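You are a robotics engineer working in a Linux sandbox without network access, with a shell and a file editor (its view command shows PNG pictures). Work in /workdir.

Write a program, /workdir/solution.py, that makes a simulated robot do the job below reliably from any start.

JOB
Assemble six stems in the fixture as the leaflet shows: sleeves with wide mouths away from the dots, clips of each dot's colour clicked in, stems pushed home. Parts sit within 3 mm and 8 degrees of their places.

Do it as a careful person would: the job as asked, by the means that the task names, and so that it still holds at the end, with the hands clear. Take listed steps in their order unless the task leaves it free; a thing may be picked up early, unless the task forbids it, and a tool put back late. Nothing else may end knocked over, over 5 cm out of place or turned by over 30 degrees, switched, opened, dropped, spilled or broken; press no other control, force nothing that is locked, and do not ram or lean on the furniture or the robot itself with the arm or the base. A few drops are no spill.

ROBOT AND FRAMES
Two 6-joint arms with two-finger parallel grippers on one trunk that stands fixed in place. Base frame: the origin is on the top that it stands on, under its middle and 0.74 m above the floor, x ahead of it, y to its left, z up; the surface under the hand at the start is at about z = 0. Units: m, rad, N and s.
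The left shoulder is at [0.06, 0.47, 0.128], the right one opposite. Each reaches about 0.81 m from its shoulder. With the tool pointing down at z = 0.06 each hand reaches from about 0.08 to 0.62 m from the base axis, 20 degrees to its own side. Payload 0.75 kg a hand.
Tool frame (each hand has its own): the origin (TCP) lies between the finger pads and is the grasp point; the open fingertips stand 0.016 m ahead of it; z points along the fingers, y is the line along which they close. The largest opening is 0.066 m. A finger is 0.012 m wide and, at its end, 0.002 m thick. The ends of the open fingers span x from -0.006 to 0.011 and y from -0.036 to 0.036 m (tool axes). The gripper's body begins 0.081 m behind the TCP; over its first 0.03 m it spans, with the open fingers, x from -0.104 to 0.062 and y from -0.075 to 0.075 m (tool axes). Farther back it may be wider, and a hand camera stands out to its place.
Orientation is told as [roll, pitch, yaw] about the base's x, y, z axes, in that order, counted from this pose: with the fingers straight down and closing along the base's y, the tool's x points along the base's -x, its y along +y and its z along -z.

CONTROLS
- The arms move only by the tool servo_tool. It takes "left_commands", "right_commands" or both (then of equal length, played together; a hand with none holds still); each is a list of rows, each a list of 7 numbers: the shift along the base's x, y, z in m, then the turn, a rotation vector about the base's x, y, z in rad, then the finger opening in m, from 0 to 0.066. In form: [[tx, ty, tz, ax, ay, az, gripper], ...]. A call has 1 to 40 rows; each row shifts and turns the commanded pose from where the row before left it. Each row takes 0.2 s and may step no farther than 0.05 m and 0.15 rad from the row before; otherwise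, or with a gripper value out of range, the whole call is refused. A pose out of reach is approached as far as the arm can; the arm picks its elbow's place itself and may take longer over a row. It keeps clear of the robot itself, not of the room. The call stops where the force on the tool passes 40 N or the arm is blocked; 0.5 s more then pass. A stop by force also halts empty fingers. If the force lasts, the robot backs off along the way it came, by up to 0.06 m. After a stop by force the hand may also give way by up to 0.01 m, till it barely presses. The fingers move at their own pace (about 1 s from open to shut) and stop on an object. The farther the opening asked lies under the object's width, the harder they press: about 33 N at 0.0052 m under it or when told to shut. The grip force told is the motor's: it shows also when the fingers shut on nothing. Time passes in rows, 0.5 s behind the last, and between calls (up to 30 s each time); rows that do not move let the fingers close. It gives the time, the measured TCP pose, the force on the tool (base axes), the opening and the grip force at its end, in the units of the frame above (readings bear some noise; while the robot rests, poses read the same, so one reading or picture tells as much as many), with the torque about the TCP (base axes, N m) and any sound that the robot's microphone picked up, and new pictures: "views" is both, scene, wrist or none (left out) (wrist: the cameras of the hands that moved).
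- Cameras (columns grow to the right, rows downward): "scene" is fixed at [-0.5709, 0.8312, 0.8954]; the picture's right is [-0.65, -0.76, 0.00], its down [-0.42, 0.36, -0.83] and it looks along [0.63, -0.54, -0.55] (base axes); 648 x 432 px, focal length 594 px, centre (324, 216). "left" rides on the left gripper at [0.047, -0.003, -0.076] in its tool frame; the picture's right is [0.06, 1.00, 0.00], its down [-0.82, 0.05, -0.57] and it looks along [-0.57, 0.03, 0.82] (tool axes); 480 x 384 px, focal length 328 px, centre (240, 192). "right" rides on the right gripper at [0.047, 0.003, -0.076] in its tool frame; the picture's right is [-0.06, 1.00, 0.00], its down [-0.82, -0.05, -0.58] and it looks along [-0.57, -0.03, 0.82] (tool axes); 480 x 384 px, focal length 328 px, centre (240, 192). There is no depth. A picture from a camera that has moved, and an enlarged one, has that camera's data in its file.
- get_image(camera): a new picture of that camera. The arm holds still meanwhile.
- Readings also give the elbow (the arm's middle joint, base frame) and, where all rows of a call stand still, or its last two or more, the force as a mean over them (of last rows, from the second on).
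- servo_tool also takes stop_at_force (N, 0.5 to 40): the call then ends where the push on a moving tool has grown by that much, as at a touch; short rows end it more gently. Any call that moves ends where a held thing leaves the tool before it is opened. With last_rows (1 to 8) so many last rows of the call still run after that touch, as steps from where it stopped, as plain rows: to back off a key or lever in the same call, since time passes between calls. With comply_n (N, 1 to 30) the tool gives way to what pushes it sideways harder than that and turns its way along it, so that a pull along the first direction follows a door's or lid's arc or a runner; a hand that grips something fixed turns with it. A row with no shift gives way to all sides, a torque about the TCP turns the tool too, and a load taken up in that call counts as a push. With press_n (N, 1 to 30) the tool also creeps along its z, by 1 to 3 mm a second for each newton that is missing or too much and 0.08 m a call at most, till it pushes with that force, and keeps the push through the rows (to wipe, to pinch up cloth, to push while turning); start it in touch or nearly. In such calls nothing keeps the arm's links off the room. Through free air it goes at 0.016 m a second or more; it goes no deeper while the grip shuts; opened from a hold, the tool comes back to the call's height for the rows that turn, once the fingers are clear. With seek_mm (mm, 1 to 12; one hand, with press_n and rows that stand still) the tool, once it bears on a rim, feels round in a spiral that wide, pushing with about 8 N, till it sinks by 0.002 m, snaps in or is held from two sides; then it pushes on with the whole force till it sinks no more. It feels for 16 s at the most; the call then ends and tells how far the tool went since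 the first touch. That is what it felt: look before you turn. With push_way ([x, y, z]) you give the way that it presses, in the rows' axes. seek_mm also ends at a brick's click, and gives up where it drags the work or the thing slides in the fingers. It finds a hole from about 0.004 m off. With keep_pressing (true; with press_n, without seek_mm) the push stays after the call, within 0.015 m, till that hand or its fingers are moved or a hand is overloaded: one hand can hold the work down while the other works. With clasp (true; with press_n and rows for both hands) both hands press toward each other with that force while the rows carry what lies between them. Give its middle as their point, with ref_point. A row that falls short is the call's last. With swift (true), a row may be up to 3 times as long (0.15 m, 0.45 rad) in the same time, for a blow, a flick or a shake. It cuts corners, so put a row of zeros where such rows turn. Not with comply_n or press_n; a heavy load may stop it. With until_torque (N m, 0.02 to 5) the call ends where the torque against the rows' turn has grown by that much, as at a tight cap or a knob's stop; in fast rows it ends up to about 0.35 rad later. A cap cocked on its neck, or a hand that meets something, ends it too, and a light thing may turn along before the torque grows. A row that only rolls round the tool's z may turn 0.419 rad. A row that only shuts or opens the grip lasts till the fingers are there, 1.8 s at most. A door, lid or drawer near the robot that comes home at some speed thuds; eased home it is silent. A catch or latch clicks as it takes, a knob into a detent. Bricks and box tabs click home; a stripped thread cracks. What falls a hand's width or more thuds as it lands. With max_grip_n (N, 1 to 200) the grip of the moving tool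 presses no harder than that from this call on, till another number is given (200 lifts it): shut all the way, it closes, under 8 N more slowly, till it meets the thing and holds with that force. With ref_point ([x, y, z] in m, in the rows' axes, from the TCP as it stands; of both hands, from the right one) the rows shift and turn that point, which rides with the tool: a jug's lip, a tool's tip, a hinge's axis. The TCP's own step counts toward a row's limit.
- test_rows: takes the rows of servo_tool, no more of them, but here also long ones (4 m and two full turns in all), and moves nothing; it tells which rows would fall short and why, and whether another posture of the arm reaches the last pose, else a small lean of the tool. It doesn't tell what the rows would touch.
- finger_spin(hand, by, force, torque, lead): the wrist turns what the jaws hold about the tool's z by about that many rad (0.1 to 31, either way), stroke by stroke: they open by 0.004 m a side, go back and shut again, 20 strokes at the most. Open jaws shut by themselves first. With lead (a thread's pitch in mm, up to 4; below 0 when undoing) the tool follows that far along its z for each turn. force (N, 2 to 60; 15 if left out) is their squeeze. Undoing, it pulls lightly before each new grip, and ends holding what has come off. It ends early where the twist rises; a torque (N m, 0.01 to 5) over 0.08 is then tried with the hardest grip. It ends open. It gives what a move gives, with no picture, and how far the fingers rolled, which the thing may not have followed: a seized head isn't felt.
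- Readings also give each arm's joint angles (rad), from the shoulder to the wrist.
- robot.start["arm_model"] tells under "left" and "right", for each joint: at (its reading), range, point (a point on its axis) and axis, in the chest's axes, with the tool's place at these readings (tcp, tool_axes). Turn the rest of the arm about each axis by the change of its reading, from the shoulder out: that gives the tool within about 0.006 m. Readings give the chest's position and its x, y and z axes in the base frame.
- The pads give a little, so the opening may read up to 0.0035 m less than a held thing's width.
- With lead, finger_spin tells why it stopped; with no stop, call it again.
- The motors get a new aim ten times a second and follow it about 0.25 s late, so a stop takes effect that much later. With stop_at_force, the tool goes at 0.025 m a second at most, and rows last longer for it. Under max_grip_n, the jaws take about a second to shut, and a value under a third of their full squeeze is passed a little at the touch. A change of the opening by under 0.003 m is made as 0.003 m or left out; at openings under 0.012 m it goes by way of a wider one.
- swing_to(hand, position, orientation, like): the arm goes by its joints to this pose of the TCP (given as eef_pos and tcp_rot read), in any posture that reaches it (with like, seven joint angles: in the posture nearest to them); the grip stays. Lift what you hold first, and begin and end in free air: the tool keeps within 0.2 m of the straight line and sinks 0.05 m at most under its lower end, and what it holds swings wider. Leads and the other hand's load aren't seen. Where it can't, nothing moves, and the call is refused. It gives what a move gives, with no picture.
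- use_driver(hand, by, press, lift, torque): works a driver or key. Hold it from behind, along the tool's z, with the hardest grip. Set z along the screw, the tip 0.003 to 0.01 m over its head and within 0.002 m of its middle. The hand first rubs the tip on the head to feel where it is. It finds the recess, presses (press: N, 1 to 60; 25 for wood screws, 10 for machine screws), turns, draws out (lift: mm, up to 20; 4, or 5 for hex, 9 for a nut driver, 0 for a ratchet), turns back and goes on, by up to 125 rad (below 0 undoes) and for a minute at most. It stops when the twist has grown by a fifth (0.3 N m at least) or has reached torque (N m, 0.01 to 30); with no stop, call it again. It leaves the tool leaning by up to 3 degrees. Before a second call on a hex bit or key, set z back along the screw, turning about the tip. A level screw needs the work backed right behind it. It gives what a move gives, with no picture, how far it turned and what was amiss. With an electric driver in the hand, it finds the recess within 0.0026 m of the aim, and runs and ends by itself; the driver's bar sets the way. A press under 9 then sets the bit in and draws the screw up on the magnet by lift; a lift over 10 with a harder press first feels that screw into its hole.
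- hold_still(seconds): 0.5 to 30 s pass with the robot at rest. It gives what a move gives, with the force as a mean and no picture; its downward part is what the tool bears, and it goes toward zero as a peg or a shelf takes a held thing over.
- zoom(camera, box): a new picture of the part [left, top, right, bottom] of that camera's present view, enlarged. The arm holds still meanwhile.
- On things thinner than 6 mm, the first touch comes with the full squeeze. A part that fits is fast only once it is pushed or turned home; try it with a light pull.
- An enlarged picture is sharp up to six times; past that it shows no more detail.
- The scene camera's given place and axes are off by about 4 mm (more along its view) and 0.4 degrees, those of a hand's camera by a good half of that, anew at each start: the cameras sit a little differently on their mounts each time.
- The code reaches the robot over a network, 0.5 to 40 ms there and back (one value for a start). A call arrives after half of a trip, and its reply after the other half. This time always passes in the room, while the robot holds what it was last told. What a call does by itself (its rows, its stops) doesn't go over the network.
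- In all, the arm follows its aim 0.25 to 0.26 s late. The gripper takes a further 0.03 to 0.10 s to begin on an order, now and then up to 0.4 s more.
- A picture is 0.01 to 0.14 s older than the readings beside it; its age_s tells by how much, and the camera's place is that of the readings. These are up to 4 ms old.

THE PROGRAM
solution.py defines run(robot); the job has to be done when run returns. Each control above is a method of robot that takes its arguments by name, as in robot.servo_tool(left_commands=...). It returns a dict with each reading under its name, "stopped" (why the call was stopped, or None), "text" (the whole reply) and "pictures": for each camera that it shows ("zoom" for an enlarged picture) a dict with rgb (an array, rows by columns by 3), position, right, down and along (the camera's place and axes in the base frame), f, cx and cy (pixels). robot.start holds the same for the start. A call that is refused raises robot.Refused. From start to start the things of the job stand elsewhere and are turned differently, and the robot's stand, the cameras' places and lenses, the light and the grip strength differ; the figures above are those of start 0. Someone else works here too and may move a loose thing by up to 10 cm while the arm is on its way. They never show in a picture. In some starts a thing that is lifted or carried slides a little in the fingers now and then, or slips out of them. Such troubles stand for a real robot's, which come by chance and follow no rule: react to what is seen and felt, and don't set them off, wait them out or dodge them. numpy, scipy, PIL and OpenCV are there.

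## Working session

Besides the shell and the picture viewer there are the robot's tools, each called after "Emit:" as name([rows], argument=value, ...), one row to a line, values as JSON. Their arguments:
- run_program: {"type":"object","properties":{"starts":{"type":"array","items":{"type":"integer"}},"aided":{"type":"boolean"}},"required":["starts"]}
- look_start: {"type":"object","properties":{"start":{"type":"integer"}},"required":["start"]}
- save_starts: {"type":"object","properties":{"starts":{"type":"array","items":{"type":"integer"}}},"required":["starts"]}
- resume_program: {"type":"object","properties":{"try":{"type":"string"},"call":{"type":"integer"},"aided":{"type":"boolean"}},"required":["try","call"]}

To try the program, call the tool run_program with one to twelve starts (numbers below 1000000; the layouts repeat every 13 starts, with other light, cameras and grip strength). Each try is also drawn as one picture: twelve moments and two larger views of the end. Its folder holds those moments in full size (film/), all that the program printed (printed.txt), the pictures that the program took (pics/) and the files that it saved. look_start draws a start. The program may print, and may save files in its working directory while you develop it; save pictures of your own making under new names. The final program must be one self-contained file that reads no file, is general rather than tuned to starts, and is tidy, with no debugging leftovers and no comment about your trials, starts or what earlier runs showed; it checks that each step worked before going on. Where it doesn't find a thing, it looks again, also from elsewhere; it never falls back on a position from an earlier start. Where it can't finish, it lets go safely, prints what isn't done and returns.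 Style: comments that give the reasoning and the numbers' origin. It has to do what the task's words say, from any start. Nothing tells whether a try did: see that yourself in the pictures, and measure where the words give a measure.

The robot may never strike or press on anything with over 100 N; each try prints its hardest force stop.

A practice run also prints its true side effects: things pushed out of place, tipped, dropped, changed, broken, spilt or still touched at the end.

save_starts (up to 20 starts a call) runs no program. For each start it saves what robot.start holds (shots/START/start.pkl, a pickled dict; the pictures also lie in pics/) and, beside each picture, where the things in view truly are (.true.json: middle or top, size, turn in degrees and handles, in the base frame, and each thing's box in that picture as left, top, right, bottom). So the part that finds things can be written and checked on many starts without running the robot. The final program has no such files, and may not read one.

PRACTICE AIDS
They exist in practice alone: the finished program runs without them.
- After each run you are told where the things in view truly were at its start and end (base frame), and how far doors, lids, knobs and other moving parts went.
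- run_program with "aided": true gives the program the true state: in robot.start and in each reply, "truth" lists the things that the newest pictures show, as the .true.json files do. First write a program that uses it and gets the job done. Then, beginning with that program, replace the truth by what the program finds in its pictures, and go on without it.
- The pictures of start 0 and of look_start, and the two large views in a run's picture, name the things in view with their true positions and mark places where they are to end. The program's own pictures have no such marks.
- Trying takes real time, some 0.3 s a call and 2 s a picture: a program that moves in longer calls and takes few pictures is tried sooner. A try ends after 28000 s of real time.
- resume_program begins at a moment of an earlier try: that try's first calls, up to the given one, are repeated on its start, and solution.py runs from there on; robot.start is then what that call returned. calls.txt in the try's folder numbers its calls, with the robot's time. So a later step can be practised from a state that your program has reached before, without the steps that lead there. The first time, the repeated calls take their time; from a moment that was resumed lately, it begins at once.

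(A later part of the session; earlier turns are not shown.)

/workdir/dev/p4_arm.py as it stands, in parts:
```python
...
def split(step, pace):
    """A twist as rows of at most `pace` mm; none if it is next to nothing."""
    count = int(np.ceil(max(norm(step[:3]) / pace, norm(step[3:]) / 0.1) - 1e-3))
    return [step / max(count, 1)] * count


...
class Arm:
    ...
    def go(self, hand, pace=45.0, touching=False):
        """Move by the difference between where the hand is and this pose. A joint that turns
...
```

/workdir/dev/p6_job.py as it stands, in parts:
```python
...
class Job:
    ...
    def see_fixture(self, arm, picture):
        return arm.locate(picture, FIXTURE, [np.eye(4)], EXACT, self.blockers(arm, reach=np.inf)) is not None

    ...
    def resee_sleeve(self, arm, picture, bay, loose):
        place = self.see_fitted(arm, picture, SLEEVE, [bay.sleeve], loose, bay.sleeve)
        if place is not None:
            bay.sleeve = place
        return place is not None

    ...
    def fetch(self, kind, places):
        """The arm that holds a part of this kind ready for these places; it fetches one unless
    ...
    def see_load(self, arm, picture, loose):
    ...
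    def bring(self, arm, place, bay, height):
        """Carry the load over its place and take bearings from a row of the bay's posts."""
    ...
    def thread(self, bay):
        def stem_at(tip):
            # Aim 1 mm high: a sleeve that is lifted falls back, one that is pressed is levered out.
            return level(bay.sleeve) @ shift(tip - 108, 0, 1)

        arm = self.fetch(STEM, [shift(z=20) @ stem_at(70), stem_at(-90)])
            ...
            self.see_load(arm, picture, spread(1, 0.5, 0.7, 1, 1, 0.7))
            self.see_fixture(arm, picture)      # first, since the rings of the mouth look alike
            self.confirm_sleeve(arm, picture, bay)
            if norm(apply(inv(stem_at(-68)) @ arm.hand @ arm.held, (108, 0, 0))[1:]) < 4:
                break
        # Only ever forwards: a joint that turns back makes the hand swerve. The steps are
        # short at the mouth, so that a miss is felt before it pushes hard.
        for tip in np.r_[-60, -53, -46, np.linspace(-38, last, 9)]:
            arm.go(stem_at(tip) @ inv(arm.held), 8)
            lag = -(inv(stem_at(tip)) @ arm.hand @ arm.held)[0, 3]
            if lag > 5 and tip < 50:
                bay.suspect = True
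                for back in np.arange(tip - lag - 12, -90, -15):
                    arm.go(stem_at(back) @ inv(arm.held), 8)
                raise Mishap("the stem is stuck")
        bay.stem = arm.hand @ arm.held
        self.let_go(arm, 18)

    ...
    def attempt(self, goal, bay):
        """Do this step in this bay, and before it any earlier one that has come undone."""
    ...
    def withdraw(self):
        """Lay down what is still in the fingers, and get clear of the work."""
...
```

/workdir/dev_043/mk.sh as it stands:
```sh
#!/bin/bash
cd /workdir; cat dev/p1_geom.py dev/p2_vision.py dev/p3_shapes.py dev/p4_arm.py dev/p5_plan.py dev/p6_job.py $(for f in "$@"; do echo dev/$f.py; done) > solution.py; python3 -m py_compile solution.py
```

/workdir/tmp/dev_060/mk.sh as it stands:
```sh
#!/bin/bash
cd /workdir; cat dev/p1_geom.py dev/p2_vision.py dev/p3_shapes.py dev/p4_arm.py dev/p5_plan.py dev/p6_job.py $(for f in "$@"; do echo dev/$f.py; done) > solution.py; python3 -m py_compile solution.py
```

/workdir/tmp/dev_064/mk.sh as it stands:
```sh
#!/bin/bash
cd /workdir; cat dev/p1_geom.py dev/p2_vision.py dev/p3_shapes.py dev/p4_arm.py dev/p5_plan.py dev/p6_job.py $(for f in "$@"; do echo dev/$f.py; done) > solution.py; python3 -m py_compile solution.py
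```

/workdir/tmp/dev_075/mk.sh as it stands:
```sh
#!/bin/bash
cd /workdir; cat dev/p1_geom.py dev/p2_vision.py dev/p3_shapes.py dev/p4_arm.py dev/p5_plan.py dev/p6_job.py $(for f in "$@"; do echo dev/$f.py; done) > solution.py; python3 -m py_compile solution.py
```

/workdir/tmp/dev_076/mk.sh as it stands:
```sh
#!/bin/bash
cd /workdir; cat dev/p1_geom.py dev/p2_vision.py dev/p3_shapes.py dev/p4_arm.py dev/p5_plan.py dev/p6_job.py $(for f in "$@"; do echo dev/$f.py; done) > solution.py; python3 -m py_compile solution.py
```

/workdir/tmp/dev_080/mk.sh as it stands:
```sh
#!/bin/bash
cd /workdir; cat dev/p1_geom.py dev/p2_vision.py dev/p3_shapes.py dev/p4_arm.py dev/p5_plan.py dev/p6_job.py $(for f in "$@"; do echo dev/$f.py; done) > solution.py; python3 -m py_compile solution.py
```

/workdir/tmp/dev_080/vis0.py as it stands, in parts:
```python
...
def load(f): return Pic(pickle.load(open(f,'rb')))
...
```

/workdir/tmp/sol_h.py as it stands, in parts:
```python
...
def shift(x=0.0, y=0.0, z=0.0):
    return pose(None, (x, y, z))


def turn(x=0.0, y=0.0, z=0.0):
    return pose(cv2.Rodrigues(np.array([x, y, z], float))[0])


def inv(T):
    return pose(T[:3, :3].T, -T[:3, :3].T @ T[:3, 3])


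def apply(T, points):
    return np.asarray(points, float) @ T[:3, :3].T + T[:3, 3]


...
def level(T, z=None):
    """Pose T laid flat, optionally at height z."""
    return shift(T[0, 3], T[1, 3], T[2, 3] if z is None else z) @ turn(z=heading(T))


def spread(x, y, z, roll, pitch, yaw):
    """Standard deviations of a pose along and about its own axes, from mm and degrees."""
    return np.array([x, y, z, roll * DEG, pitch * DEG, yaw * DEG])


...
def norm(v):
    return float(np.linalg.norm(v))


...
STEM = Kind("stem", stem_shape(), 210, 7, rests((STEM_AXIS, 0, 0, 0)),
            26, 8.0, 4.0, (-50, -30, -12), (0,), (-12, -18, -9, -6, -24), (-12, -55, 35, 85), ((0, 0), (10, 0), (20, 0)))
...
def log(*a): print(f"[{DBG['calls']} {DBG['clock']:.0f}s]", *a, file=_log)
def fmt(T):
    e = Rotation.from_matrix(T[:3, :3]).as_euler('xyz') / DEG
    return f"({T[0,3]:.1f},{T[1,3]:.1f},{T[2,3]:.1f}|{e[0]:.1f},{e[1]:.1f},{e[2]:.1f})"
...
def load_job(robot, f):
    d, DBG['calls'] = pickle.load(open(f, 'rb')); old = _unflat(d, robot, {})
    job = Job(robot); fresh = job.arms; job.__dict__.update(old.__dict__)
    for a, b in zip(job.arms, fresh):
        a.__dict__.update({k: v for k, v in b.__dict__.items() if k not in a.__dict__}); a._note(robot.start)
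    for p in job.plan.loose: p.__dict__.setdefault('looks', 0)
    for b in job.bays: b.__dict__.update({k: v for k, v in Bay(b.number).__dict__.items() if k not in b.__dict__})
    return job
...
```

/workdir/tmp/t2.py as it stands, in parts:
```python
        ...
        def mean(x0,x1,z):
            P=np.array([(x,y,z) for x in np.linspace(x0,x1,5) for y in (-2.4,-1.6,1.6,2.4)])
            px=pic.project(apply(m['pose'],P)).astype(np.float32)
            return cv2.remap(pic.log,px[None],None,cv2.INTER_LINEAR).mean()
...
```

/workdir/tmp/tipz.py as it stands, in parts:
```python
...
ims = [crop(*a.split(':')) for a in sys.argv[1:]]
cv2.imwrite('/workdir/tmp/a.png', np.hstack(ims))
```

```bash
cd /workdir; for p in "060_start223 2024" "060_start224 2721" "060_start227 2417" "064_start235 2178" "079_start311 839"; do set -- $p; echo == $1; sed -n "$(($2-40)),$(($2+22))p" runs/$1/log.txt | grep "held\|MISHAP\|  go (" | tail -16 | cut -c1-150; done
```

```text
== 060_start223
[574 893s]   go (-73.1,226.3,40.3|0.3,-28.2,-89.9) off [-0.9 -1.1  3.2]
[575 893s]   held (46.5,0.0,-20.6|-0.0,27.8,0.0) -> (46.4,-0.0,-21.1|-0.1,28.2,0.3)
[576 895s]   go (-73.0,218.5,40.5|0.3,-28.2,-89.8) off [ 1.1  0.5 -1.6]
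[577 896s]   go (-73.0,211.5,40.5|0.3,-28.2,-89.8) off [-0.   0.8 -0.7]
[578 897s]   go (-72.9,204.5,40.5|0.3,-28.2,-89.8) off [ 0.4  2.  -0.5]
[579 898s]   go (-72.8,196.5,40.5|0.3,-28.2,-89.8) off [ 0.9 10.2 -5.4]
[580 900s]   go (-73.0,218.7,40.5|0.3,-28.2,-89.8) off [ -2.1 -11.6   7.8]
[581 901s]   go (-73.2,233.7,40.5|0.3,-28.2,-89.8) off [-0.1 -0.1  1.8]
[581 901s] MISHAP the stem is stuck
[583 903s]   go (-73.6,249.6,72.0|0.4,-28.5,-89.9) off [ 1.5 -1.7 -1. ]
[584 905s]   go (-68.0,77.5,90.5|0.3,-28.2,-89.8) off [ 1.7  2.  -4.3]
[585 905s]   held (45.8,0.0,-22.2|-0.0,29.6,0.0) -> (45.3,-0.1,-23.5|0.1,29.7,0.2)
[586 908s]   go (-73.3,253.6,71.8|0.0,-29.7,-89.7) off [-0.9 -0.6 10. ]
[587 910s]   go (-73.2,238.6,41.8|0.0,-29.7,-89.7) off [ 0.   0.9 -3.6]
[588 911s]   go (-73.1,226.6,41.8|0.0,-29.7,-89.7) off [ 2.5 -1.3  0.1]
[589 911s]   held (45.7,0.0,-22.7|0.0,28.7,0.0) -> (45.2,-0.0,-23.3|0.1,29.7,0.2)
== 060_start224
[781 1173s]   go (23.9,227.8,35.2|0.1,-13.5,-89.6) off [-1.2  1.5 -0.9]
[782 1173s]   held (52.3,-0.0,-3.2|-0.0,12.9,-0.0) -> (52.3,-0.0,-4.1|0.0,13.7,0.1)
[783 1175s]   go (23.8,220.2,35.2|-0.0,-13.7,-89.9) off [ 0.9  0.3 -0.5]
[784 1176s]   go (23.8,213.2,35.2|-0.0,-13.7,-89.9) off [ 1.1 -0.3  0.2]
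[785 1178s]   go (23.9,206.2,35.2|-0.0,-13.7,-89.9) off [ 0.9  3.1 -0.4]
[786 1179s]   go (23.9,198.2,35.2|-0.0,-13.7,-89.9) off [ 3.4 11.2 -2.5]
[787 1180s]   go (23.8,221.2,35.2|-0.0,-13.7,-89.9) off [ -0.2 -10.7   3.2]
[788 1182s]   go (23.8,236.2,35.2|-0.0,-13.7,-89.9) off [-4.1 -4.9  2.1]
[788 1182s] MISHAP the stem is stuck
[790 1184s]   go (19.8,244.4,90.0|-0.1,-13.9,-90.3) off [ 1.9 -1.3 -1.4]
[791 1186s]   go (26.0,56.0,85.2|-0.0,-13.7,-89.9) off [ 2.5  2.7 -3. ]
[792 1186s]   held (52.0,0.0,-5.3|0.0,15.1,0.0) -> (52.1,0.0,-6.5|-0.1,14.9,0.2)
[793 1189s]   go (23.4,254.4,66.4|0.2,-14.9,-90.1) off [ 1.4 -4.6  7. ]
[794 1190s]   go (23.5,239.4,36.4|0.2,-14.9,-90.1) off [-0.   2.5 -1.6]
[795 1192s]   go (23.5,227.4,36.4|0.2,-14.9,-90.1) off [-0.   0.4 -1.2]
[796 1192s]   held (52.3,0.0,-6.0|-0.0,14.3,0.0) -> (51.9,0.1,-6.3|0.1,15.0,0.2)
== 060_start227
[782 1162s]   held (45.4,0.0,-10.5|0.0,17.7,0.0) -> (45.0,0.2,-10.7|0.1,18.6,0.4)
[783 1164s]   go (119.1,214.3,39.3|0.0,-18.6,-90.1) off [-0.8 -0.1 -0.3]
[784 1165s]   go (119.1,207.3,39.3|0.0,-18.6,-90.1) off [-1.4  0.7 -1.1]
[785 1166s]   go (119.2,200.3,39.3|0.0,-18.6,-90.1) off [2.1 1.1 0.9]
[786 1167s]   go (119.2,192.3,39.3|0.0,-18.6,-90.1) off [ 2.7  9.2 -1.3]
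[787 1169s]   go (119.1,213.4,39.3|0.0,-18.6,-90.1) off [ -3.7 -11.    2.4]
[788 1171s]   go (119.0,228.4,39.3|0.0,-18.6,-90.1) off [-0.2 -0.8  1.2]
[789 1172s]   go (119.0,243.4,39.3|0.0,-18.6,-90.1) off [ 0.9 -1.2  0.2]
[789 1172s] MISHAP the stem is stuck
[791 1174s]   go (119.6,259.4,90.0|0.3,-18.8,-90.1) off [ 1.5 -0.4 -0.2]
[792 1176s]   go (123.6,63.4,89.3|0.0,-18.6,-90.1) off [ 0.2  1.2 -3.7]
[793 1176s]   held (45.3,0.0,-9.9|0.0,17.6,0.0) -> (45.0,0.1,-9.9|0.0,18.0,0.4)
[794 1180s]   go (115.0,248.9,69.2|0.1,-18.0,-89.4) off [1.2 0.6 7.4]
[795 1181s]   go (115.3,233.9,39.2|0.1,-18.0,-89.4) off [ 0.7  0.5 -2.8]
[796 1182s]   go (115.5,221.9,39.2|0.1,-18.0,-89.4) off [ 0.1  2.  -0.3]
[797 1182s]   held (45.2,0.0,-9.1|0.0,17.0,0.0) -> (44.7,0.1,-9.5|0.1,18.0,0.4)
== 064_start235
[673 1057s]   go (69.9,223.3,37.0|0.1,-13.0,-89.7) off [ 0.3 -0.3 -0.8]
[674 1057s]   held (47.1,-0.0,-3.7|-0.0,12.4,-0.0) -> (46.7,-0.4,-3.8|-0.1,13.1,-0.0)
[675 1059s]   go (69.2,214.8,36.7|0.1,-13.1,-89.5) off [-0.4  0.4 -0.4]
[676 1060s]   go (69.2,207.8,36.7|0.1,-13.1,-89.5) off [-0.4 -1.1 -0.7]
[677 1061s]   go (69.3,200.8,36.7|0.1,-13.1,-89.5) off [ 1.4  3.3 -0.1]
[678 1062s]   go (69.3,192.8,36.7|0.1,-13.1,-89.5) off [ 5.9 11.6 -2. ]
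[679 1063s]   go (69.2,216.1,36.7|0.1,-13.1,-89.5) off [ -3.3 -11.4   2.2]
[680 1065s]   go (69.0,231.1,36.7|0.1,-13.1,-89.5) off [-4.  -5.3  1.7]
[680 1065s] MISHAP the stem is stuck
[682 1067s]   go (65.0,238.4,90.0|0.1,-13.7,-90.2) off [0.5 0.9 0.3]
[683 1069s]   go (73.5,52.3,86.7|0.1,-13.1,-89.5) off [ 2.9 -0.2 -0.4]
[684 1069s]   held (46.3,-0.0,-5.0|-0.0,14.7,-0.0) -> (45.3,-0.3,-4.7|-0.1,14.8,0.1)
[685 1073s]   go (68.9,248.4,66.6|0.1,-14.8,-89.7) off [ 4.3 -1.6  2.4]
[686 1074s]   go (69.1,233.4,36.6|0.1,-14.8,-89.7) off [-0.3  0.8  1.7]
[687 1076s]   go (69.2,221.4,36.6|0.1,-14.8,-89.7) off [-0.4  0.9  0.2]
[688 1076s]   held (45.4,0.0,-4.2|-0.0,14.2,0.0) -> (45.4,-0.4,-4.7|-0.1,14.6,0.1)
== 079_start311
[153 281s]   go (-117.4,216.4,39.2|0.2,-20.5,-90.5) off [0.5 1.2 0.5]
[154 283s]   go (-117.5,209.4,39.2|0.2,-20.5,-90.5) off [-0.2  0.2 -1. ]
[155 284s]   go (-117.6,202.4,39.2|0.2,-20.5,-90.5) off [2.3 2.7 0.3]
[156 285s]   go (-117.6,194.4,39.2|0.2,-20.5,-90.5) off [ 1.  10.3 -3.9]
[157 286s]   go (-117.4,216.7,39.2|0.2,-20.5,-90.5) off [ -2.  -15.4   7.7]
[158 288s]   go (-117.3,231.7,39.2|0.2,-20.5,-90.5) off [-1.1 -1.4 -1. ]
[158 288s] MISHAP the stem is stuck
[159 290s]   go (-118.1,243.2,72.0|-0.0,-20.9,-90.9) off [ 0.9 -0.1 -1.3]
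[160 294s]   go (-177.7,195.1,55.0|0.2,-20.5,-31.2) off [3.5 2.9 0.2]
[161 295s]   go (-166.4,188.4,19.8|0.2,-20.5,-31.2) off [-1.   2.4 -0.4]
[162 297s]   go (-160.4,184.8,9.5|0.2,-20.5,-31.2) off [ 0.6 -3.5 -0.2]
[163 298s]   go (-160.4,184.8,4.5|0.2,-20.5,-31.2) off [ 0.6 -0.3  2.1]
[164 299s]   go (-160.4,184.8,1.5|0.1,-20.5,-31.2) off [0.5 0.2 2.2]
[168 303s]   go (-169.5,191.7,31.5|-0.0,-20.4,-31.0) off [-0.5  4.7 -1.7]
[169 305s]   go (-183.3,203.9,72.0|0.5,-19.9,-31.1) off [ 0.6 -0.6 -0.7]
[170 308s]   go (-119.0,74.4,90.0|0.0,-20.0,-90.5) off [-2.7 -1.5 -5.7]
```

```bash
cd /workdir; grep "CHECKPOINT stem" runs/080_start311/log.txt runs/080_start313/log.txt runs/080_start316/log.txt; cat > dev/x28.py <<'E'
def probe_all(job, bay):
    def stem_at(tip, y=0, z=0):
        return level(bay.sleeve) @ shift(tip - 108, y, z)
    arm = job.fetch(STEM, [shift(z=20) @ stem_at(70), stem_at(-90)])
    job.bring(arm, stem_at(80), bay, 68)
    arm.go(shift(z=40) @ stem_at(-95) @ inv(arm.held))
    offs = [(0, 0), (0, 2), (0, -2), (2, 0), (-2, 0), (0, 3), (0, -3), (3, 0), (-3, 0), (0, 4), (0, -4), (4, 0), (-4, 0), (0, 5), (0, -5), (5, 0), (-5, 0)]
    for y, z in offs:
        arm.go(stem_at(-84, y, z) @ inv(arm.held), 15)
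        arm.go(stem_at(-76, y, z) @ inv(arm.held), 15)
        arm.go(stem_at(-68, y, z) @ inv(arm.held), 15)
        picture = arm.picture()
        job.see_load(arm, picture, spread(1, 0.5, 0.7, 1, 1, 0.7))
        job.see_fixture(arm, picture)
        job.resee_sleeve(arm, picture, bay, spread(0.5, 0.5, 0.3, 1, 0.3, 0.3))
        out = []
        for tip in (-60, -53, -48, -44, -40):
            arm.go(stem_at(tip, y, z) @ inv(arm.held), 8, touching=tip > -50)
            p = apply(inv(level(bay.sleeve)) @ arm.hand @ arm.held, (108, 0, 0))
            out.append(f'({p[0]:.1f} {p[1]:.1f} {p[2]:.1f} F{arm.force[1]:.0f})')
            if tip - p[0] > 3.5: out.append('STUCK'); break
        log('PROBE', y, z, *out, fmt(bay.sleeve))
        arm.go(stem_at(-56, y, z) @ inv(arm.held), 8)
        arm.go(stem_at(-70, y, z) @ inv(arm.held), 8)

def main(robot):
    job = load_job(robot, '/workdir/runs/080_start311/ck/stem2.pkl')
    probe_all(job, job.bays[2])
E
dev/mk.sh hooks x28
```

```text
runs/080_start311/log.txt:[127 251s] CHECKPOINT stem0 127
runs/080_start311/log.txt:[602 927s] CHECKPOINT stem1 602
runs/080_start311/log.txt:[652 996s] CHECKPOINT stem2 652
runs/080_start311/log.txt:[785 1216s] CHECKPOINT stem3 785
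runs/080_start311/log.txt:[834 1280s] CHECKPOINT stem4 834
runs/080_start311/log.txt:[882 1344s] CHECKPOINT stem5 882
runs/080_start313/log.txt:[127 242s] CHECKPOINT stem0 127
runs/080_start313/log.txt:[505 817s] CHECKPOINT stem1 505
runs/080_start313/log.txt:[555 882s] CHECKPOINT stem2 555
runs/080_start313/log.txt:[604 946s] CHECKPOINT stem3 604
runs/080_start313/log.txt:[653 1009s] CHECKPOINT stem4 653
runs/080_start313/log.txt:[702 1074s] CHECKPOINT stem5 702
runs/080_start316/log.txt:[117 240s] CHECKPOINT stem0 117
runs/080_start316/log.txt:[564 902s] CHECKPOINT stem1 564
runs/080_start316/log.txt:[613 975s] CHECKPOINT stem2 613
runs/080_start316/log.txt:[662 1040s] CHECKPOINT stem3 662
runs/080_start316/log.txt:[711 1104s] CHECKPOINT stem4 711
runs/080_start316/log.txt:[761 1181s] CHECKPOINT stem5 761
```

Emit:
resume_program(try="080_start311", call=652)

```text
start 311: the program ran to its end; ended at 1230 s after 199 calls; force stops 0; side effects: sb stem5 is still touched; picture: runs/081_start311/film.png
truly, at the start (base frame, m): large grey sleeve middle [0.16, 0.09, 0.013], turned 22.0 degrees; thick orange stem middle [0.232, 0.296, 0.006], turned -92.0 degrees; large grey sleeve middle [0.21, -0.442, 0.013], turned -69.0 degrees; thick orange stem middle [0.286, 0.333, 0.006], turned -87.0 degrees; large grey sleeve middle [0.442, -0.167, 0.013], turned 39.0 degrees; thick orange stem middle [0.131, 0.272, 0.006], turned -109.0 degrees; large grey sleeve middle [0.382, -0.389, 0.013], turned 80.0 degrees; thick orange stem middle [0.342, 0.347, 0.006], turned -94.0 degrees; large grey sleeve middle [0.515, -0.35, 0.013], turned 2.0 degrees; thick orange stem middle [0.419, 0.236, 0.006], turned -90.0 degrees; large grey sleeve middle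 [0.479, -0.439, 0.013], turned -148.0 degrees; thick orange stem middle [0.55, 0.423, 0.006], turned -7.0 degrees; cordless inspection lamp middle [0.101, 0.739, 0.238], turned -145.0 degrees; clip board middle [0.146, -0.231, 0.008], turned -73.0 degrees
truly, at the end (base frame, m): large grey sleeve middle [0.246, 0.001, 0.043], turned -90.0 degrees; thick orange stem middle [0.246, -0.031, 0.04], turned -90.0 degrees; thick orange stem middle [0.293, -0.031, 0.04], turned -90.0 degrees; large grey sleeve middle [0.293, 0.001, 0.043], turned -90.0 degrees; thick orange stem middle [0.131, 0.272, 0.006], turned -109.0 degrees; large grey sleeve middle [0.437, 0.002, 0.043], turned -90.0 degrees; thick orange stem middle [0.342, 0.347, 0.006], turned -94.0 degrees; large grey sleeve middle [0.389, 0.002, 0.043], turned -90.0 degrees; thick orange stem middle [0.419, 0.236, 0.006], turned -90.0 degrees; large grey sleeve middle [0.341, 0.001, 0.043], turned -90.0 degrees; thick orange stem middle [0.335, 0.181, 0.041], turned -90.0 degrees; red clip middle [0.246, -0.002, 0.055], turned -91.0 degrees; blue clip middle [0.389, -0.001, 0.055], turned -89.0 degrees; green clip middle [0.341, -0.002, 0.055], turned -89.0 degrees; leaflet middle [0.628, -0.051, 0.133], turned -94.0 degrees; clip board middle [0.146, -0.231, 0.008], turned -73.0 degrees
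```

```bash
cd /workdir; grep PROBE runs/081_start311/log.txt | cut -c1-220; grep "  held" runs/081_start311/log.txt | cut -c1-120
```

```text
[678 1030s] PROBE 0 0 (-59.0 3.2 0.5 F4) (-52.2 -2.6 -2.5 F5) (-48.6 -0.5 -0.2 F5) (-45.7 1.5 0.6 F5) (-40.7 0.8 0.3 F4) (-23.9,0.1,43.1|-0.3,-0.9,-89.9)
[689 1042s] PROBE 0 2 (-59.6 1.1 0.6 F5) (-53.1 0.7 2.1 F4) (-48.7 0.6 0.9 F5) (-45.5 0.4 1.6 F5) (-40.5 1.4 2.2 F3) (-23.8,0.2,43.1|-1.1,-1.0,-89.8)
[700 1056s] PROBE 0 -2 (-59.3 -0.4 -0.1 F4) (-52.9 -0.4 -2.3 F4) (-47.5 0.2 -3.3 F5) (-42.2 0.2 -0.8 F3) (-38.0 2.0 -0.8 F2) (-23.9,0.3,43.0|-1.6,-1.1,-89.6)
[711 1069s] PROBE 2 0 (-59.3 1.9 1.3 F3) (-53.9 1.7 0.3 F5) (-46.5 1.3 -0.5 F4) (-43.3 1.9 -0.1 F3) (-38.3 1.4 -1.1 F5) (-23.5,0.4,42.9|-1.6,-1.1,-89.8)
[722 1082s] PROBE -2 0 (-59.2 -1.4 0.2 F2) (-54.4 -3.4 -0.6 F5) (-47.7 -1.5 0.1 F4) (-43.7 0.2 0.5 F4) (-39.1 -1.4 -1.2 F4) (-23.5,0.3,43.0|-1.5,-1.1,-89.9)
[733 1094s] PROBE 0 3 (-59.3 0.3 1.9 F4) (-53.3 0.1 2.6 F4) (-48.5 0.6 2.2 F3) (-45.2 -0.3 0.8 F4) (-40.6 -1.4 0.6 F4) (-23.4,0.4,43.0|-1.4,-0.9,-89.9)
[744 1107s] PROBE 0 -3 (-59.9 -1.2 -2.2 F4) (-54.8 -1.4 -3.8 F4) (-47.7 1.0 -3.3 F4) (-42.9 2.1 -4.2 F4) (-38.7 2.9 -1.3 F3) (-23.5,0.4,43.0|-1.9,-0.9,-89.7)
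[754 1119s] PROBE 3 0 (-60.3 2.9 -1.5 F4) (-52.6 1.3 -0.7 F3) (-49.6 5.8 -1.3 F8) (-49.6 7.9 -3.1 F8) STUCK (-23.2,0.4,43.0|-2.5,-0.7,-89.9)
[765 1131s] PROBE -3 0 (-59.6 -3.4 0.4 F4) (-53.8 -3.7 -0.1 F5) (-48.1 -1.1 0.3 F5) (-42.7 -2.0 -0.3 F5) (-38.7 -1.5 0.6 F5) (-23.5,0.4,42.9|-2.3,-0.7,-89.9)
[776 1144s] PROBE 0 4 (-59.5 -1.0 3.1 F5) (-54.2 1.5 3.0 F4) (-48.0 -0.9 5.1 F5) (-43.3 0.6 4.2 F4) (-40.0 1.5 5.2 F4) (-23.4,0.5,42.9|-1.9,-0.6,-89.7)
[787 1157s] PROBE 0 -4 (-59.8 0.6 -4.5 F-0) (-52.7 -1.0 -3.9 F4) (-47.1 -0.2 -4.1 F5) (-42.6 -0.2 -3.5 F5) (-37.7 0.4 -3.9 F5) (-23.4,0.5,42.9|-2.1,-0.7,-89.9)
[797 1168s] PROBE 4 0 (-59.9 5.0 0.1 F5) (-53.2 3.8 0.9 F5) (-49.6 6.3 0.3 F6) (-49.6 7.0 -0.8 F7) STUCK (-23.3,0.5,42.9|-2.4,-0.5,-89.9)
[807 1180s] PROBE -4 0 (-59.9 -1.7 -0.7 F5) (-53.8 -4.6 0.5 F4) (-49.6 -5.7 -1.4 F5) (-49.6 -4.4 -5.7 F10) STUCK (-23.4,0.6,42.9|-2.5,-0.5,-89.9)
[817 1191s] PROBE 0 5 (-59.2 -0.6 3.3 F4) (-53.6 -0.3 3.8 F4) (-49.4 2.4 5.4 F7) (-49.4 3.7 3.2 F10) STUCK (-23.5,0.5,42.9|-2.2,-0.2,-89.8)
[828 1203s] PROBE 0 -5 (-61.3 1.5 -5.1 F5) (-53.2 -0.9 -5.1 F5) (-46.0 1.6 -3.8 F2) (-44.0 1.1 -3.8 F5) (-40.0 0.7 -4.7 F3) (-23.8,0.6,42.9|-2.4,-0.4,-89.7)
[838 1215s] PROBE 5 0 (-60.0 4.6 1.0 F5) (-53.3 5.6 -1.7 F4) (-49.5 5.9 -0.7 F6) (-49.7 7.4 -2.2 F8) STUCK (-23.4,0.6,42.8|-2.6,-0.4,-89.7)
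[849 1227s] PROBE -5 0 (-59.5 -4.2 -0.7 F5) (-52.5 -6.9 0.5 F5) (-48.4 -4.1 -0.0 F5) (-43.7 -2.9 0.1 F4) (-39.6 -2.8 0.6 F4) (-23.5,0.6,42.9|-2.6,-0.4,-89.7)
[668 1017s]   held (49.1,0.0,-6.8|0.0,12.6,0.0) -> (46.7,-0.4,-5.3|0.2,13.2,0.0)
[673 1024s]   held (46.8,0.0,-4.9|0.0,12.6,0.0) -> (46.4,-0.4,-4.7|0.1,13.3,0.0)
[684 1036s]   held (46.5,0.0,-4.1|0.0,12.5,0.0) -> (46.2,-0.4,-4.3|0.0,13.4,0.0)
[695 1049s]   held (46.3,0.0,-3.8|0.0,12.8,0.0) -> (46.0,-0.5,-3.9|0.0,13.6,0.0)
[706 1062s]   held (46.1,0.0,-3.5|0.0,13.0,0.0) -> (45.9,-0.5,-3.7|0.0,13.6,0.0)
[717 1075s]   held (45.5,0.0,-5.3|0.0,15.6,0.0) -> (45.0,-0.5,-5.7|-0.1,15.7,0.1)
[728 1088s]   held (45.2,0.0,-5.1|-0.0,14.9,0.0) -> (45.1,-0.5,-5.9|0.0,15.6,0.0)
[739 1101s]   held (45.3,0.0,-5.2|0.0,14.8,0.0) -> (45.1,-0.5,-5.9|-0.1,15.6,0.1)
[750 1114s]   held (45.4,0.0,-5.0|-0.0,14.4,0.0) -> (45.2,-0.7,-5.6|-0.1,15.2,-0.2)
[760 1125s]   held (45.5,-0.0,-4.7|-0.0,14.0,-0.0) -> (45.4,-0.8,-5.2|-0.1,14.6,-0.4)
[771 1138s]   held (45.5,-0.0,-4.7|-0.0,14.0,-0.0) -> (46.3,-0.7,-3.6|-0.1,12.5,-0.3)
[782 1150s]   held (45.9,-0.0,-5.5|-0.0,14.9,-0.0) -> (45.2,-0.5,-5.6|0.0,15.0,0.0)
[793 1164s]   held (45.4,0.0,-4.6|0.0,13.8,0.0) -> (45.3,-0.5,-5.1|0.0,14.6,0.0)
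[803 1174s]   held (45.5,0.0,-4.3|0.0,13.6,0.0) -> (45.4,-0.6,-5.0|-0.1,14.3,-0.1)
[813 1186s]   held (45.6,-0.0,-4.3|-0.0,13.3,-0.0) -> (45.5,-0.8,-4.8|0.0,14.1,-0.3)
[823 1197s]   held (45.6,-0.0,-4.4|0.0,13.5,-0.0) -> (45.8,-0.1,-5.2|0.1,14.2,0.2)
[834 1210s]   held (46.0,0.0,-4.3|0.0,13.0,0.0) -> (45.6,-0.5,-4.5|0.0,13.6,0.0)
[844 1221s]   held (45.7,0.0,-3.9|0.0,12.8,0.0) -> (45.6,-0.6,-4.2|-0.0,13.3,-0.1)
```

```bash
cd /workdir; cat > tmp/jit.py <<'E'
import re, sys, glob, pickle, numpy as np
from scipy.spatial.transform import Rotation as Ro
np.set_printoptions(suppress=True, precision=1, linewidth=200)
def num(s): return [float(x) for x in re.findall(r'-?\d+\.?\d*', s)]
E = lambda e: Ro.from_euler('xyz', e, degrees=True).as_matrix()
rows = []
for f in sorted(sum([glob.glob(f'runs/{a}_start*/log.txt') for a in sys.argv[1:]], [])):
    raw = {}; g = open(f.replace('log.txt', 'raw.pkl'), 'rb')
    while True:
        try: n, k, r = pickle.load(g); raw[n] = r
        except EOFError: break
    L = [l.rstrip() for l in open(f) if '   match' not in l]
    for i, l in enumerate(L):
        if '  held' in l and i + 12 < len(L) and 'located' in L[i+1] and 'located' in L[i+2] and ' go (' in L[i+4] and 'NONE' not in l + L[i+2]:
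            h = num(L[i+2].split('hand')[1]); n = int(l[1:].split()[0])
            if not (150 < h[1] < 260 and h[2] < 50) or n - 1 not in raw: continue
            gos = [L[j] for j in (i+4, i+6, i+8, i+10)]
            if not all(' go (' in x for x in gos): continue
            R0 = Ro.from_euler('xyz', raw[n-1]['left_tcp_rot']).as_matrix()
            out = []
            for x in gos:
                m = int(x[1:].split()[0]); t = num(x.split(' go ')[1])
                R = Ro.from_euler('xyz', raw[m]['left_tcp_rot']).as_matrix() @ R0.T @ E(h[3:])
                w = Ro.from_matrix(R @ E(t[3:6]).T).as_rotvec()
                lever = np.array([0, -(h[1] - 68), 3])
                o = np.array(t[6:9]) + np.cross(w, lever)
                out.append([o[0], o[2], t[7], t[6]])
            rows.append((f[5:17], n, round(h[0]), np.array(out)))
A = np.array([r[3] for r in rows]); print(len(A))
for k, name in enumerate(('-60', '-53', '-46', '-38')):
    print(name, 'mean', A[:, k].mean(0), 'std', A[:, k].std(0), 'r95', np.percentile(np.hypot(A[:, k, 0], A[:, k, 1]), [50, 90, 99]))
for r in rows:
    if r[3][2:, 2].max() > 2.5 or np.hypot(*r[3][1:3, :2].T).max() > 3.5: print(*r[:3], *r[3][:, :3])
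for b in (-120, -72, -24, 24, 72, 120):
    B = np.array([r[3] for r in rows if abs(r[2] - b) < 20]); print(b, len(B), B[:, :3, 0].std(0), B[:, :3, 1].std(0), B[:, :3, 0].mean(0), B[:, :3, 1].mean(0))
E
python3 tmp/jit.py 060 064 075 079 080
```

```text
271
-60 mean [ 0.4 -0.4  0.4  0.4] std [1.1 1.  0.9 0.9] r95 [1.3 2.5 4. ]
-53 mean [-0.1 -0.2  0.  -0.1] std [1.  0.8 0.8 0.9] r95 [1.  1.9 3.2]
-46 mean [ 0.2 -0.2  0.3  0.2] std [1.  0.8 0.9 0.8] r95 [1.1 2.1 3.2]
-38 mean [ 0.1 -0.4  0.5  0.1] std [1.2 1.5 2.1 0.9] r95 [1.1 2.  8.6]
060_start223 575 -74 [ 1.9 -1.5  0.5] [-0.8 -1.2  0.8] [-0.3 -1.4  2. ] [ 2.6 -8.2 10.2]
060_start224 782 22 [ 0.5 -0.8  0.3] [ 0.7  0.4 -0.3] [ 2.8 -0.8  3.1] [ 4.4 -5.1 11.2]
060_start227 782 120 [-1.2 -0.8 -0.1] [-2.  -1.5  0.7] [1.8 1.  1.1] [ 4.1 -2.7  9.2]
064_start235 674 70 [-0.2 -0.7  0.4] [ 0.1 -0.7 -1.1] [ 1.4 -0.9  3.3] [ 6.8 -5.3 11.6]
064_start240 689 -28 [-0.5 -1.2  1.1] [-0.8 -0.  -0.2] [-0.8 -0.6  1.5] [ 1.2 -7.6  8.8]
064_start240 708 -26 [-0.7 -2.5  2.3] [-1.8 -1.4 -0.8] [-1.2 -1.7  3.4] [ 3.  -7.3 10.8]
064_start240 747 -30 [ 0.  -0.5  0.6] [-0.2  0.6 -0.1] [ 0.7 -3.7  3.2] [ 1.1 -8.7 10.6]
064_start240 761 -29 [-0.6  0.1  0.9] [-0.3 -0.3 -1. ] [ 0.8 -3.2  4.7] [ 3.3 -9.6 11.8]
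064_start243 758 120 [1.9 0.3 1.5] [-5.2 -2.2 -1.4] [ 0.7  1.  -0.1] [ 1.3  0.5 -0.3]
079_start311 152 -119 [0.5 0.5 1.2] [-0.1 -1.   0.2] [ 3.2 -0.8  2.7] [ 3.  -6.9 10.3]
080_start311 673 -24 [-0.1 -0.9  0.3] [ 0.3 -0.2  0.8] [ 3.1 -0.7  3. ] [ 5.6 -5.5 10.7]
-120 47 [1.1 0.8 1. ] [1.3 0.7 0.7] [ 0.3 -0.2  0.5] [-0.4 -0.2 -0.1]
-72 45 [1.2 0.8 0.7] [1.  0.9 0.9] [ 0.5 -0.1 -0. ] [-0.4 -0.2 -0.3]
-24 48 [1.2 0.8 1. ] [0.9 0.9 1. ] [ 0.4 -0.1  0.1] [-0.4 -0.3 -0.4]
24 44 [1.2 1.  1.1] [0.8 0.7 0.8] [ 0.7 -0.1 -0. ] [-0.4  0.  -0.3]
72 44 [1.  1.1 1.2] [0.9 0.8 0.7] [0.4 0.  0.2] [-0.4 -0.2 -0.1]
120 43 [1.  1.4 1. ] [1.1 1.  0.7] [ 0.4 -0.1  0.3] [-0.3 -0.2 -0.1]
```

```bash
cd /workdir; cat > tmp/slide.py <<'E'
import re, sys, glob, numpy as np
np.set_printoptions(suppress=True, precision=1, linewidth=200)
def num(s): return [float(x) for x in re.findall(r'-?\d+\.?\d*', s)]
allv = []
for f in sorted(sum([glob.glob(f'runs/{a}_start*/log.txt') for a in sys.argv[1:]], [])):
    seq, out = None, []
    for l in open(f):
        if 'CHOSE' in l:
            if seq and len(seq) > 2: out.append(seq)
            seq = [-num(l.split("'(")[2])[4]] if "('stem'" in l and 'square' in l else None
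        if '  held' in l and seq is not None and 'NONE' not in l:
            seq.append(num(l.split('->')[1])[4])
        if 'stuck' in l and seq is not None: seq.append(np.nan)
    if seq and len(seq) > 2: out.append(seq)
    print(f[5:17], ' | '.join(' '.join('STUCK' if np.isnan(v) else f'{v - s[0]:.1f}' for v in s[1:]) for s in out))
E
python3 tmp/slide.py 060 064 075 079 080
```

```text
060_start220 0.5 0.3 | 0.8 0.5 | 1.2 0.9 | 0.1 0.0 | 0.8 0.9 | 0.4 0.4
060_start221 1.5 1.3 | 0.9 0.8 | 1.2 1.1 | 2.8 2.9 | 1.4 1.1 | 1.6 1.6
060_start222 0.2 -0.3 | 1.6 1.7 | 0.6 1.2 | 1.0 1.1 | 1.0 1.0 | 0.2 0.2
060_start223 0.1 -0.3 | 1.3 4.2 4.2 STUCK 5.7 5.7 | 0.8 0.8 | 0.9 0.9 | 0.8 0.6 | 0.7 0.6
060_start224 0.8 0.8 | 1.7 1.6 | 1.8 1.7 | 1.5 1.7 STUCK 2.9 3.0 | 1.6 1.6 | 4.0 4.0
060_start225 0.8 0.8 | 0.6 0.5 | 0.4 0.5 | 0.7 0.6 | 1.0 0.7 | 0.8 0.9
060_start226 0.8 0.8 | 1.3 1.0 | 0.5 0.7 | 0.9 1.2 | 0.7 0.7 | 1.2 1.0
060_start227 1.2 0.6 | 0.7 0.6 | 1.3 1.0 | 1.0 1.1 | 1.1 0.9 | 0.5 0.6 STUCK 0.0 0.0
060_start228 1.8 1.4 | 1.2 1.1 | 8.0 7.5 | 1.2 5.4 5.1 | 1.6 3.8 3.8 | 1.0 3.9 3.9
060_start229 1.2 0.6
060_start231 0.7 0.7 | 1.4 1.2 | 0.7 0.7 | 1.2 1.2 | 1.4 1.4 | 0.3 0.4
060_start232 3.0 6.3 6.1 | 5.1 5.1 | 0.8 0.7 | 0.8 0.7 | 0.7 0.6 | 0.8 0.8
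064_start233 0.6 0.7 | 6.7 6.7 | 2.6 2.6 | 0.9 1.1 | 0.8 0.8 | 0.8 0.9
064_start234 1.2 1.0 | 0.8 0.7 | 0.4 0.3 | 0.4 0.1 | 0.9 0.8 | 1.3 1.4
064_start235 1.8 -0.9 -0.8 | 1.7 1.4 | 1.4 1.2 | 0.5 0.5 | 1.0 1.1 STUCK 2.8 2.6 | 0.6 0.9 0.6
064_start236 1.0 2.4 2.1 | 1.4 1.4 | 0.9 0.9 | 0.5 0.8 | 3.9 3.9 | 0.7 0.7
064_start237 5.3 5.2 5.3 | 6.3 6.3 | 2.4 1.6 | 5.8 5.8 | 1.4 4.2 4.4 | 5.0 5.0
064_start238 -0.5 -0.5 | 1.6 1.4 | 1.0 4.7 4.4 4.4 | 0.6 2.7 2.9 | 3.7 3.5 | 0.8 0.7
064_start239 0.8 0.9 | 1.0 0.7 | 0.7 0.5 0.7 | 0.6 0.6 | 0.9 0.7 | 1.7 1.5
064_start240 1.3 0.9 | 1.0 0.7 | 0.6 0.8 STUCK -2.3 -6.4 -2.0 -4.1 STUCK | 1.0 0.9 STUCK -2.5 -3.0 STUCK
064_start241 -0.4 -0.4 | 0.9 1.1 | 2.7 1.2 | 2.1 2.2 | 1.6 1.6 | 1.3 1.2
064_start242 1.9 1.7 1.7 | 1.3 0.6 0.6 | 1.1 1.1 | 4.0 6.9 7.1 | 0.9 1.0 | 1.0 1.0 1.0
064_start243 2.1 1.8 | 7.1 7.1 | 0.8 0.8 | 0.8 0.6 | 1.2 1.2 | 0.9 1.3
064_start244 -0.1 0.0 | 1.2 1.1 | 1.3 1.2 1.3 | 0.4 1.3 | 1.0 1.4 | 0.9 1.0
075_start245 1.1 0.9 | 0.7 2.3 2.3 | 0.4 1.0 | 0.6 0.6 | 0.9 1.0 | 0.3 0.4
075_start246 1.6 1.3 1.3 | 0.8 0.9 | 1.4 1.2 | 1.9 1.9 | 10.2 10.0 | 3.2 3.7 3.7
075_start247 1.3 1.1 | 4.1 4.0 | 0.7 0.4 | 0.6 0.6 | 1.3 1.4 1.4 | 1.4 1.6
075_start248 0.8 0.3 | 0.4 0.4 | 1.4 1.3 | 0.6 1.1 1.2 | 0.6 1.0 | 0.8 1.2
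075_start249 0.5 0.2 | 1.5 1.4 | 0.8 0.7 | 0.7 0.7 | 1.0 1.1 | 1.0 1.1
075_start250 -0.8 -0.8 | 0.2 3.7 3.7 | 3.4 1.7 1.7 | 0.9 1.2 | 0.7 1.3 | 1.0 1.3
075_start251 0.9 0.9 0.9 | 0.2 0.2 | 1.2 1.1 | 0.1 0.1 | 0.8 0.8 | 0.7 0.8
075_start252 0.6 0.5 | 0.9 0.9 | 1.0 1.1 | 1.1 1.0 | 0.5 0.6 0.8 | 1.8 1.8
075_start253 1.1 0.7 | 2.5 2.5 | 0.3 0.2 | 0.5 0.5 | 2.3 1.8 | 0.6 0.6
075_start254 2.0 1.7 1.5 | 0.1 1.0 1.0 | 1.8 1.8 1.8 | 0.3 0.2 | 0.4 0.4 | 0.5 0.7
075_start255 1.0 0.8 0.8 | 1.3 1.1 | 0.5 4.4 4.2 | 0.4 0.3 0.4 | 0.5 2.7 2.7 | 0.5 0.5
075_start256 2.1 1.7 | 1.1 1.1 | 0.5 0.5 | 0.7 0.6 | 1.1 1.1 | 1.4 1.5
079_start301 0.1 -0.1 | 1.8 1.5 | 0.4 0.5 0.6 | 2.7 2.6 | 1.1 1.1 | 0.8 0.9
079_start311 3.0 2.5 STUCK | 0.8 0.7
080_start311 0.8 0.8 | 0.6 0.4 | 0.9 1.0 STUCK | 2.0 4.5 4.4 | 0.7 0.5 | 0.6 0.5 | 0.5 0.5
080_start312 1.2 0.8 | 1.4 1.1 | 1.0 3.7 3.8 | 1.0 1.0 | 1.1 1.1 | 1.3 1.6
080_start313 -1.7 -2.0 | -0.3 -0.1 | 1.5 1.5 | 1.1 1.1 | 1.0 0.9 | 0.6 0.5
080_start314 0.3 -0.1 | 1.4 1.3 | 0.5 0.5 | 1.4 1.5 | 1.1 1.1 | 0.7 0.5
080_start315 0.8 0.8 0.8 | 1.2 0.9 1.0 | 9.1 9.1 9.2 | 0.6 0.7 | 1.1 3.4 3.5 | 0.7 5.5 5.4
080_start316 -0.5 -0.7 | 0.6 0.6 | 0.3 0.8 | 1.5 1.7 | 0.6 1.0 | 1.1 1.1
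080_start324 0.3 0.2 | 0.3 0.0 0.3 | 1.5 1.3 | 1.0 1.1 | 1.0 0.7 | 1.4 1.3
080_start337 3.5 4.1 | 0.2 5.4 5.1 | 0.8 0.7 | 1.0 1.3 | 1.3 1.4 | 0.7 0.8
```

```bash
cd /workdir; cat > tmp/e5.py <<'E'
import sys; sys.path.insert(0,'/workdir/tmp'); from ed import *
sub(6, '''            # Aim 1 mm high: a sleeve that is lifted falls back, one that is pressed is levered out.
            return level(bay.sleeve) @ shift(tip - 108, 0, 1)
''', '''            # Aim high: a sleeve that is lifted falls back, one that is pressed is levered out. The
            # mouth takes a tip that is 5.5 mm off, which leaves more room for that than the bore.
            return level(bay.sleeve) @ shift(tip - 108, 0, 2 if tip < -40 else 1)
''')
sub(6, '''            arm.go(stem_at(tip) @ inv(arm.held), 8)
            lag =''', '''            arm.go(stem_at(tip) @ inv(arm.held), 8, touching=-50 < tip < -35)
            lag =''')
E
python3 tmp/e5.py
cat > dev/x29.py <<'E'
_sl = Job.see_load
FAKE = [7, 0, 10, 0, 13, 0, 8, 0]
def _fake(j, arm, picture, loose):
    _sl(j, arm, picture, loose)
    if arm.load.kind is STEM and arm.hand[2, 3] < 50 and FAKE and norm(apply(inv(level(j.cur.sleeve)) @ arm.hand @ arm.held, (108, 0, 0))[1:] - (0, 2)) < 3.9:
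        d = FAKE.pop(0); pads = shift(inv(arm.held)[0, 3]); j.fake = d
Job.see_load = _fake
_cs = Job.confirm_sleeve
def _cs2(j, arm, picture, bay):
    _cs(j, arm, picture, bay)
Job.confirm_sleeve = _cs2
_go = Arm.go
def _go2(a, hand, pace=45.0, touching=False):
    d = getattr(JOB, 'fake', 0)
    if d and pace == 8 and a.load:
        pads = shift(inv(a.held)[0, 3]); a.held = a.held @ pads @ turn(y=-d / 158) @ inv(pads)
        hand = hand @ a.held @ pads @ turn(y=d / 158) @ inv(pads) @ inv(a.held); JOB.fake = 0; log('FAKED', d)
    _go(a, hand, pace, touching)
Arm.go = _go2
def main(robot):
    global JOB
    JOB = job = load_job(robot, '/workdir/runs/080_start311/ck/stem2.pkl')
    for bay in job.bays[2:]:
        job.cur = bay
        job.attempt('stem', bay)
    job.withdraw()
E
dev/mk.sh hooks x29
```

```text
(no output)
```

Emit:
resume_program(try="080_start311", call=652)

```text
start 311: the program ran to its end; ended at 1343 s after 266 calls; force stops 0; side effects: none; picture: runs/082_start311/film.png
truly, at the start (base frame, m): large grey sleeve middle [0.16, 0.09, 0.013], turned 22.0 degrees; thick orange stem middle [0.232, 0.296, 0.006], turned -92.0 degrees; large grey sleeve middle [0.21, -0.442, 0.013], turned -69.0 degrees; thick orange stem middle [0.286, 0.333, 0.006], turned -87.0 degrees; large grey sleeve middle [0.442, -0.167, 0.013], turned 39.0 degrees; thick orange stem middle [0.131, 0.272, 0.006], turned -109.0 degrees; large grey sleeve middle [0.382, -0.389, 0.013], turned 80.0 degrees; thick orange stem middle [0.342, 0.347, 0.006], turned -94.0 degrees; large grey sleeve middle [0.515, -0.35, 0.013], turned 2.0 degrees; thick orange stem middle [0.419, 0.236, 0.006], turned -90.0 degrees; large grey sleeve middle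 [0.479, -0.439, 0.013], turned -148.0 degrees; thick orange stem middle [0.55, 0.423, 0.006], turned -7.0 degrees; cordless inspection lamp middle [0.101, 0.739, 0.238], turned -145.0 degrees; clip board middle [0.146, -0.231, 0.008], turned -73.0 degrees
truly, at the end (base frame, m): large grey sleeve middle [0.246, 0.001, 0.043], turned -90.0 degrees; thick orange stem middle [0.246, -0.031, 0.04], turned -90.0 degrees; large grey sleeve middle [0.485, 0.001, 0.043], turned -90.0 degrees; thick orange stem middle [0.293, -0.031, 0.04], turned -90.0 degrees; large grey sleeve middle [0.293, 0.001, 0.043], turned -90.0 degrees; thick orange stem middle [0.486, -0.031, 0.04], turned -90.0 degrees; large grey sleeve middle [0.438, 0.001, 0.043], turned -90.0 degrees; thick orange stem middle [0.438, -0.032, 0.04], turned -90.0 degrees; large grey sleeve middle [0.389, 0.001, 0.043], turned -90.0 degrees; thick orange stem middle [0.39, -0.031, 0.04], turned -90.0 degrees; large grey sleeve middle [0.342, 0.001, 0.043], turned -90.0 degrees; thick orange stem middle [0.342, -0.031, 0.04], turned -90.0 degrees; red clip middle [0.246, -0.002, 0.055], turned -91.0 degrees; green clip middle [0.438, -0.002, 0.055], turned -90.0 degrees; red clip middle [0.485, -0.002, 0.055], turned -91.0 degrees; clip board middle [0.146, -0.231, 0.008], turned -73.0 degrees
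Bay 6: the stem is stuck.
```

```bash
cd /workdir; grep -n "FAKED\|MISHAP\|STEP" runs/082_start311/log.txt; grep -A14 "FAKED" runs/082_start311/log.txt | grep -v "  l " | cut -c1-130 | head -50;  n=$(grep -n "stuck" runs/082_start311/log.txt | cut -d: -f1); sed -n "$((n-16)),$((n+1))p" runs/082_start311/log.txt | cut -c1-140
```

```text
2:[652 0s] STEP stem 2 real 0s
59:[675 1026s] FAKED 7
119:[702 1061s] STEP stem 3 real 29s
228:[750 1124s] STEP stem 4 real 56s
346:[800 1188s] STEP stem 5 real 85s
439:[845 1245s] FAKED 13
454:[852 1254s] MISHAP the stem is stuck
[675 1026s] FAKED 7
[676 1028s]   go (-24.2,211.1,40.7|0.0,-13.7,-89.8) off [ 0.3  0.6 -1.5]
[677 1029s]   go (-24.2,204.1,40.7|0.0,-13.7,-89.8) off [0.6 0.5 0.1]
[678 1030s]   go (-24.2,197.1,40.7|0.0,-13.7,-89.8) off [0.6 0.3 1.3]
[679 1032s]   go (-24.2,189.1,39.7|0.0,-13.7,-89.8) off [-0.4 -0.9  1. ]
[680 1033s]   go (-24.1,173.7,39.7|0.0,-13.7,-89.8) off [ 0.4 -0.5  1.1]
[681 1034s]   go (-24.0,158.4,39.7|0.0,-13.7,-89.8) off [-1.3 -0.5  0.3]
[682 1036s]   go (-24.0,143.0,39.7|0.0,-13.7,-89.8) off [-0.4  0.  -1. ]
--
[845 1245s] FAKED 13
[846 1247s]   go (120.7,212.3,41.0|0.1,-19.7,-90.6) off [-0.6 -1.7  0. ]
[847 1248s]   go (120.7,205.3,41.0|0.1,-19.7,-90.6) off [-0.1  1.9 -0.1]
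[848 1249s]   go (120.7,198.3,41.0|0.1,-19.7,-90.6) off [0.8 1.5 1.3]
[849 1251s]   go (120.7,190.3,40.0|0.1,-19.7,-90.6) off [3.4 9.6 0. ]
[850 1252s]   go (120.7,211.8,41.0|0.1,-19.7,-90.6) off [ 0.3  0.7 -0.7]
[851 1253s]   go (120.8,226.8,41.0|0.1,-19.7,-90.6) off [ 1.4 -0.9  1.1]
[852 1254s]   go (120.8,241.8,41.0|0.1,-19.7,-90.6) off [ 1.  -0.4  1. ]
[845 1245s]   located (120.0,0.2,42.6|-0.3,0.4,-90.2) score 0.63 hand (121.9,220.8,38.3|0.2,-24.2,-91.5)
[845 1245s] FAKED 13
[846 1247s]   l 4 [-1.8 -9.1  3.1] g0  -> [484.3 213.   55.1] F [-5.9, 2.6, -0.2] w7.9 
[846 1247s]   go (120.7,212.3,41.0|0.1,-19.7,-90.6) off [-0.6 -1.7  0. ]
[847 1248s]   l 2 [ 0.6 -5.3 -0. ] g0  -> [484.8 209.6  55. ] F [-6.8, 4.8, -0.4] w7.9 
[847 1248s]   go (120.7,205.3,41.0|0.1,-19.7,-90.6) off [-0.1  1.9 -0.1]
[848 1249s]   l 3 [ 0.1 -8.9  0.1] g0  -> [485.6 202.1  56.3] F [-7.2, 4.7, 0.5] w7.9 
[848 1249s]   go (120.7,198.3,41.0|0.1,-19.7,-90.6) off [0.8 1.5 1.3]
[849 1251s]   l 4 [-0.3 -8.4 -1.9] g0  -> [488.3 202.1  54.1] F [-8.0, 9.2, 0.9] w7.9 
[849 1251s]   go (120.7,190.3,40.0|0.1,-19.7,-90.6) off [3.4 9.6 0. ]
[850 1252s]   l 4 [ 0.8 26.2  8.1] g0  -> [485.2 214.9  54.2] F [8.4, -3.8, -2.0] w7.9 
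[850 1252s]   go (120.7,211.8,41.0|0.1,-19.7,-90.6) off [ 0.3  0.7 -0.7]
[851 1253s]   l 3 [-0.3 14.3  0.7] g0  -> [486.2 228.4  55.9] F [7.4, -3.5, -1.1] w7.9 
[851 1253s]   go (120.8,226.8,41.0|0.1,-19.7,-90.6) off [ 1.4 -0.9  1.1]
[852 1254s]   l 3 [-1.3 15.8 -1. ] g0  -> [485.9 243.9  55.8] F [9.1, -3.5, -2.3] w7.9 
[852 1254s]   go (120.8,241.8,41.0|0.1,-19.7,-90.6) off [ 1.  -0.4  1. ]
[852 1254s] MISHAP the stem is stuck
[853 1256s]   l 5 [ 3.9 16.8 52.2] g0  -> [486.7 261.8 103.9] F [-0.8, -0.2, -4.6] w7.9 
```

```bash
cd /workdir; dev/mk.sh hooks; cp solution.py tmp/sol_h.py; rm -rf tmp/dev_083; cp -r dev tmp/dev_083
```

```text
(no output)
```

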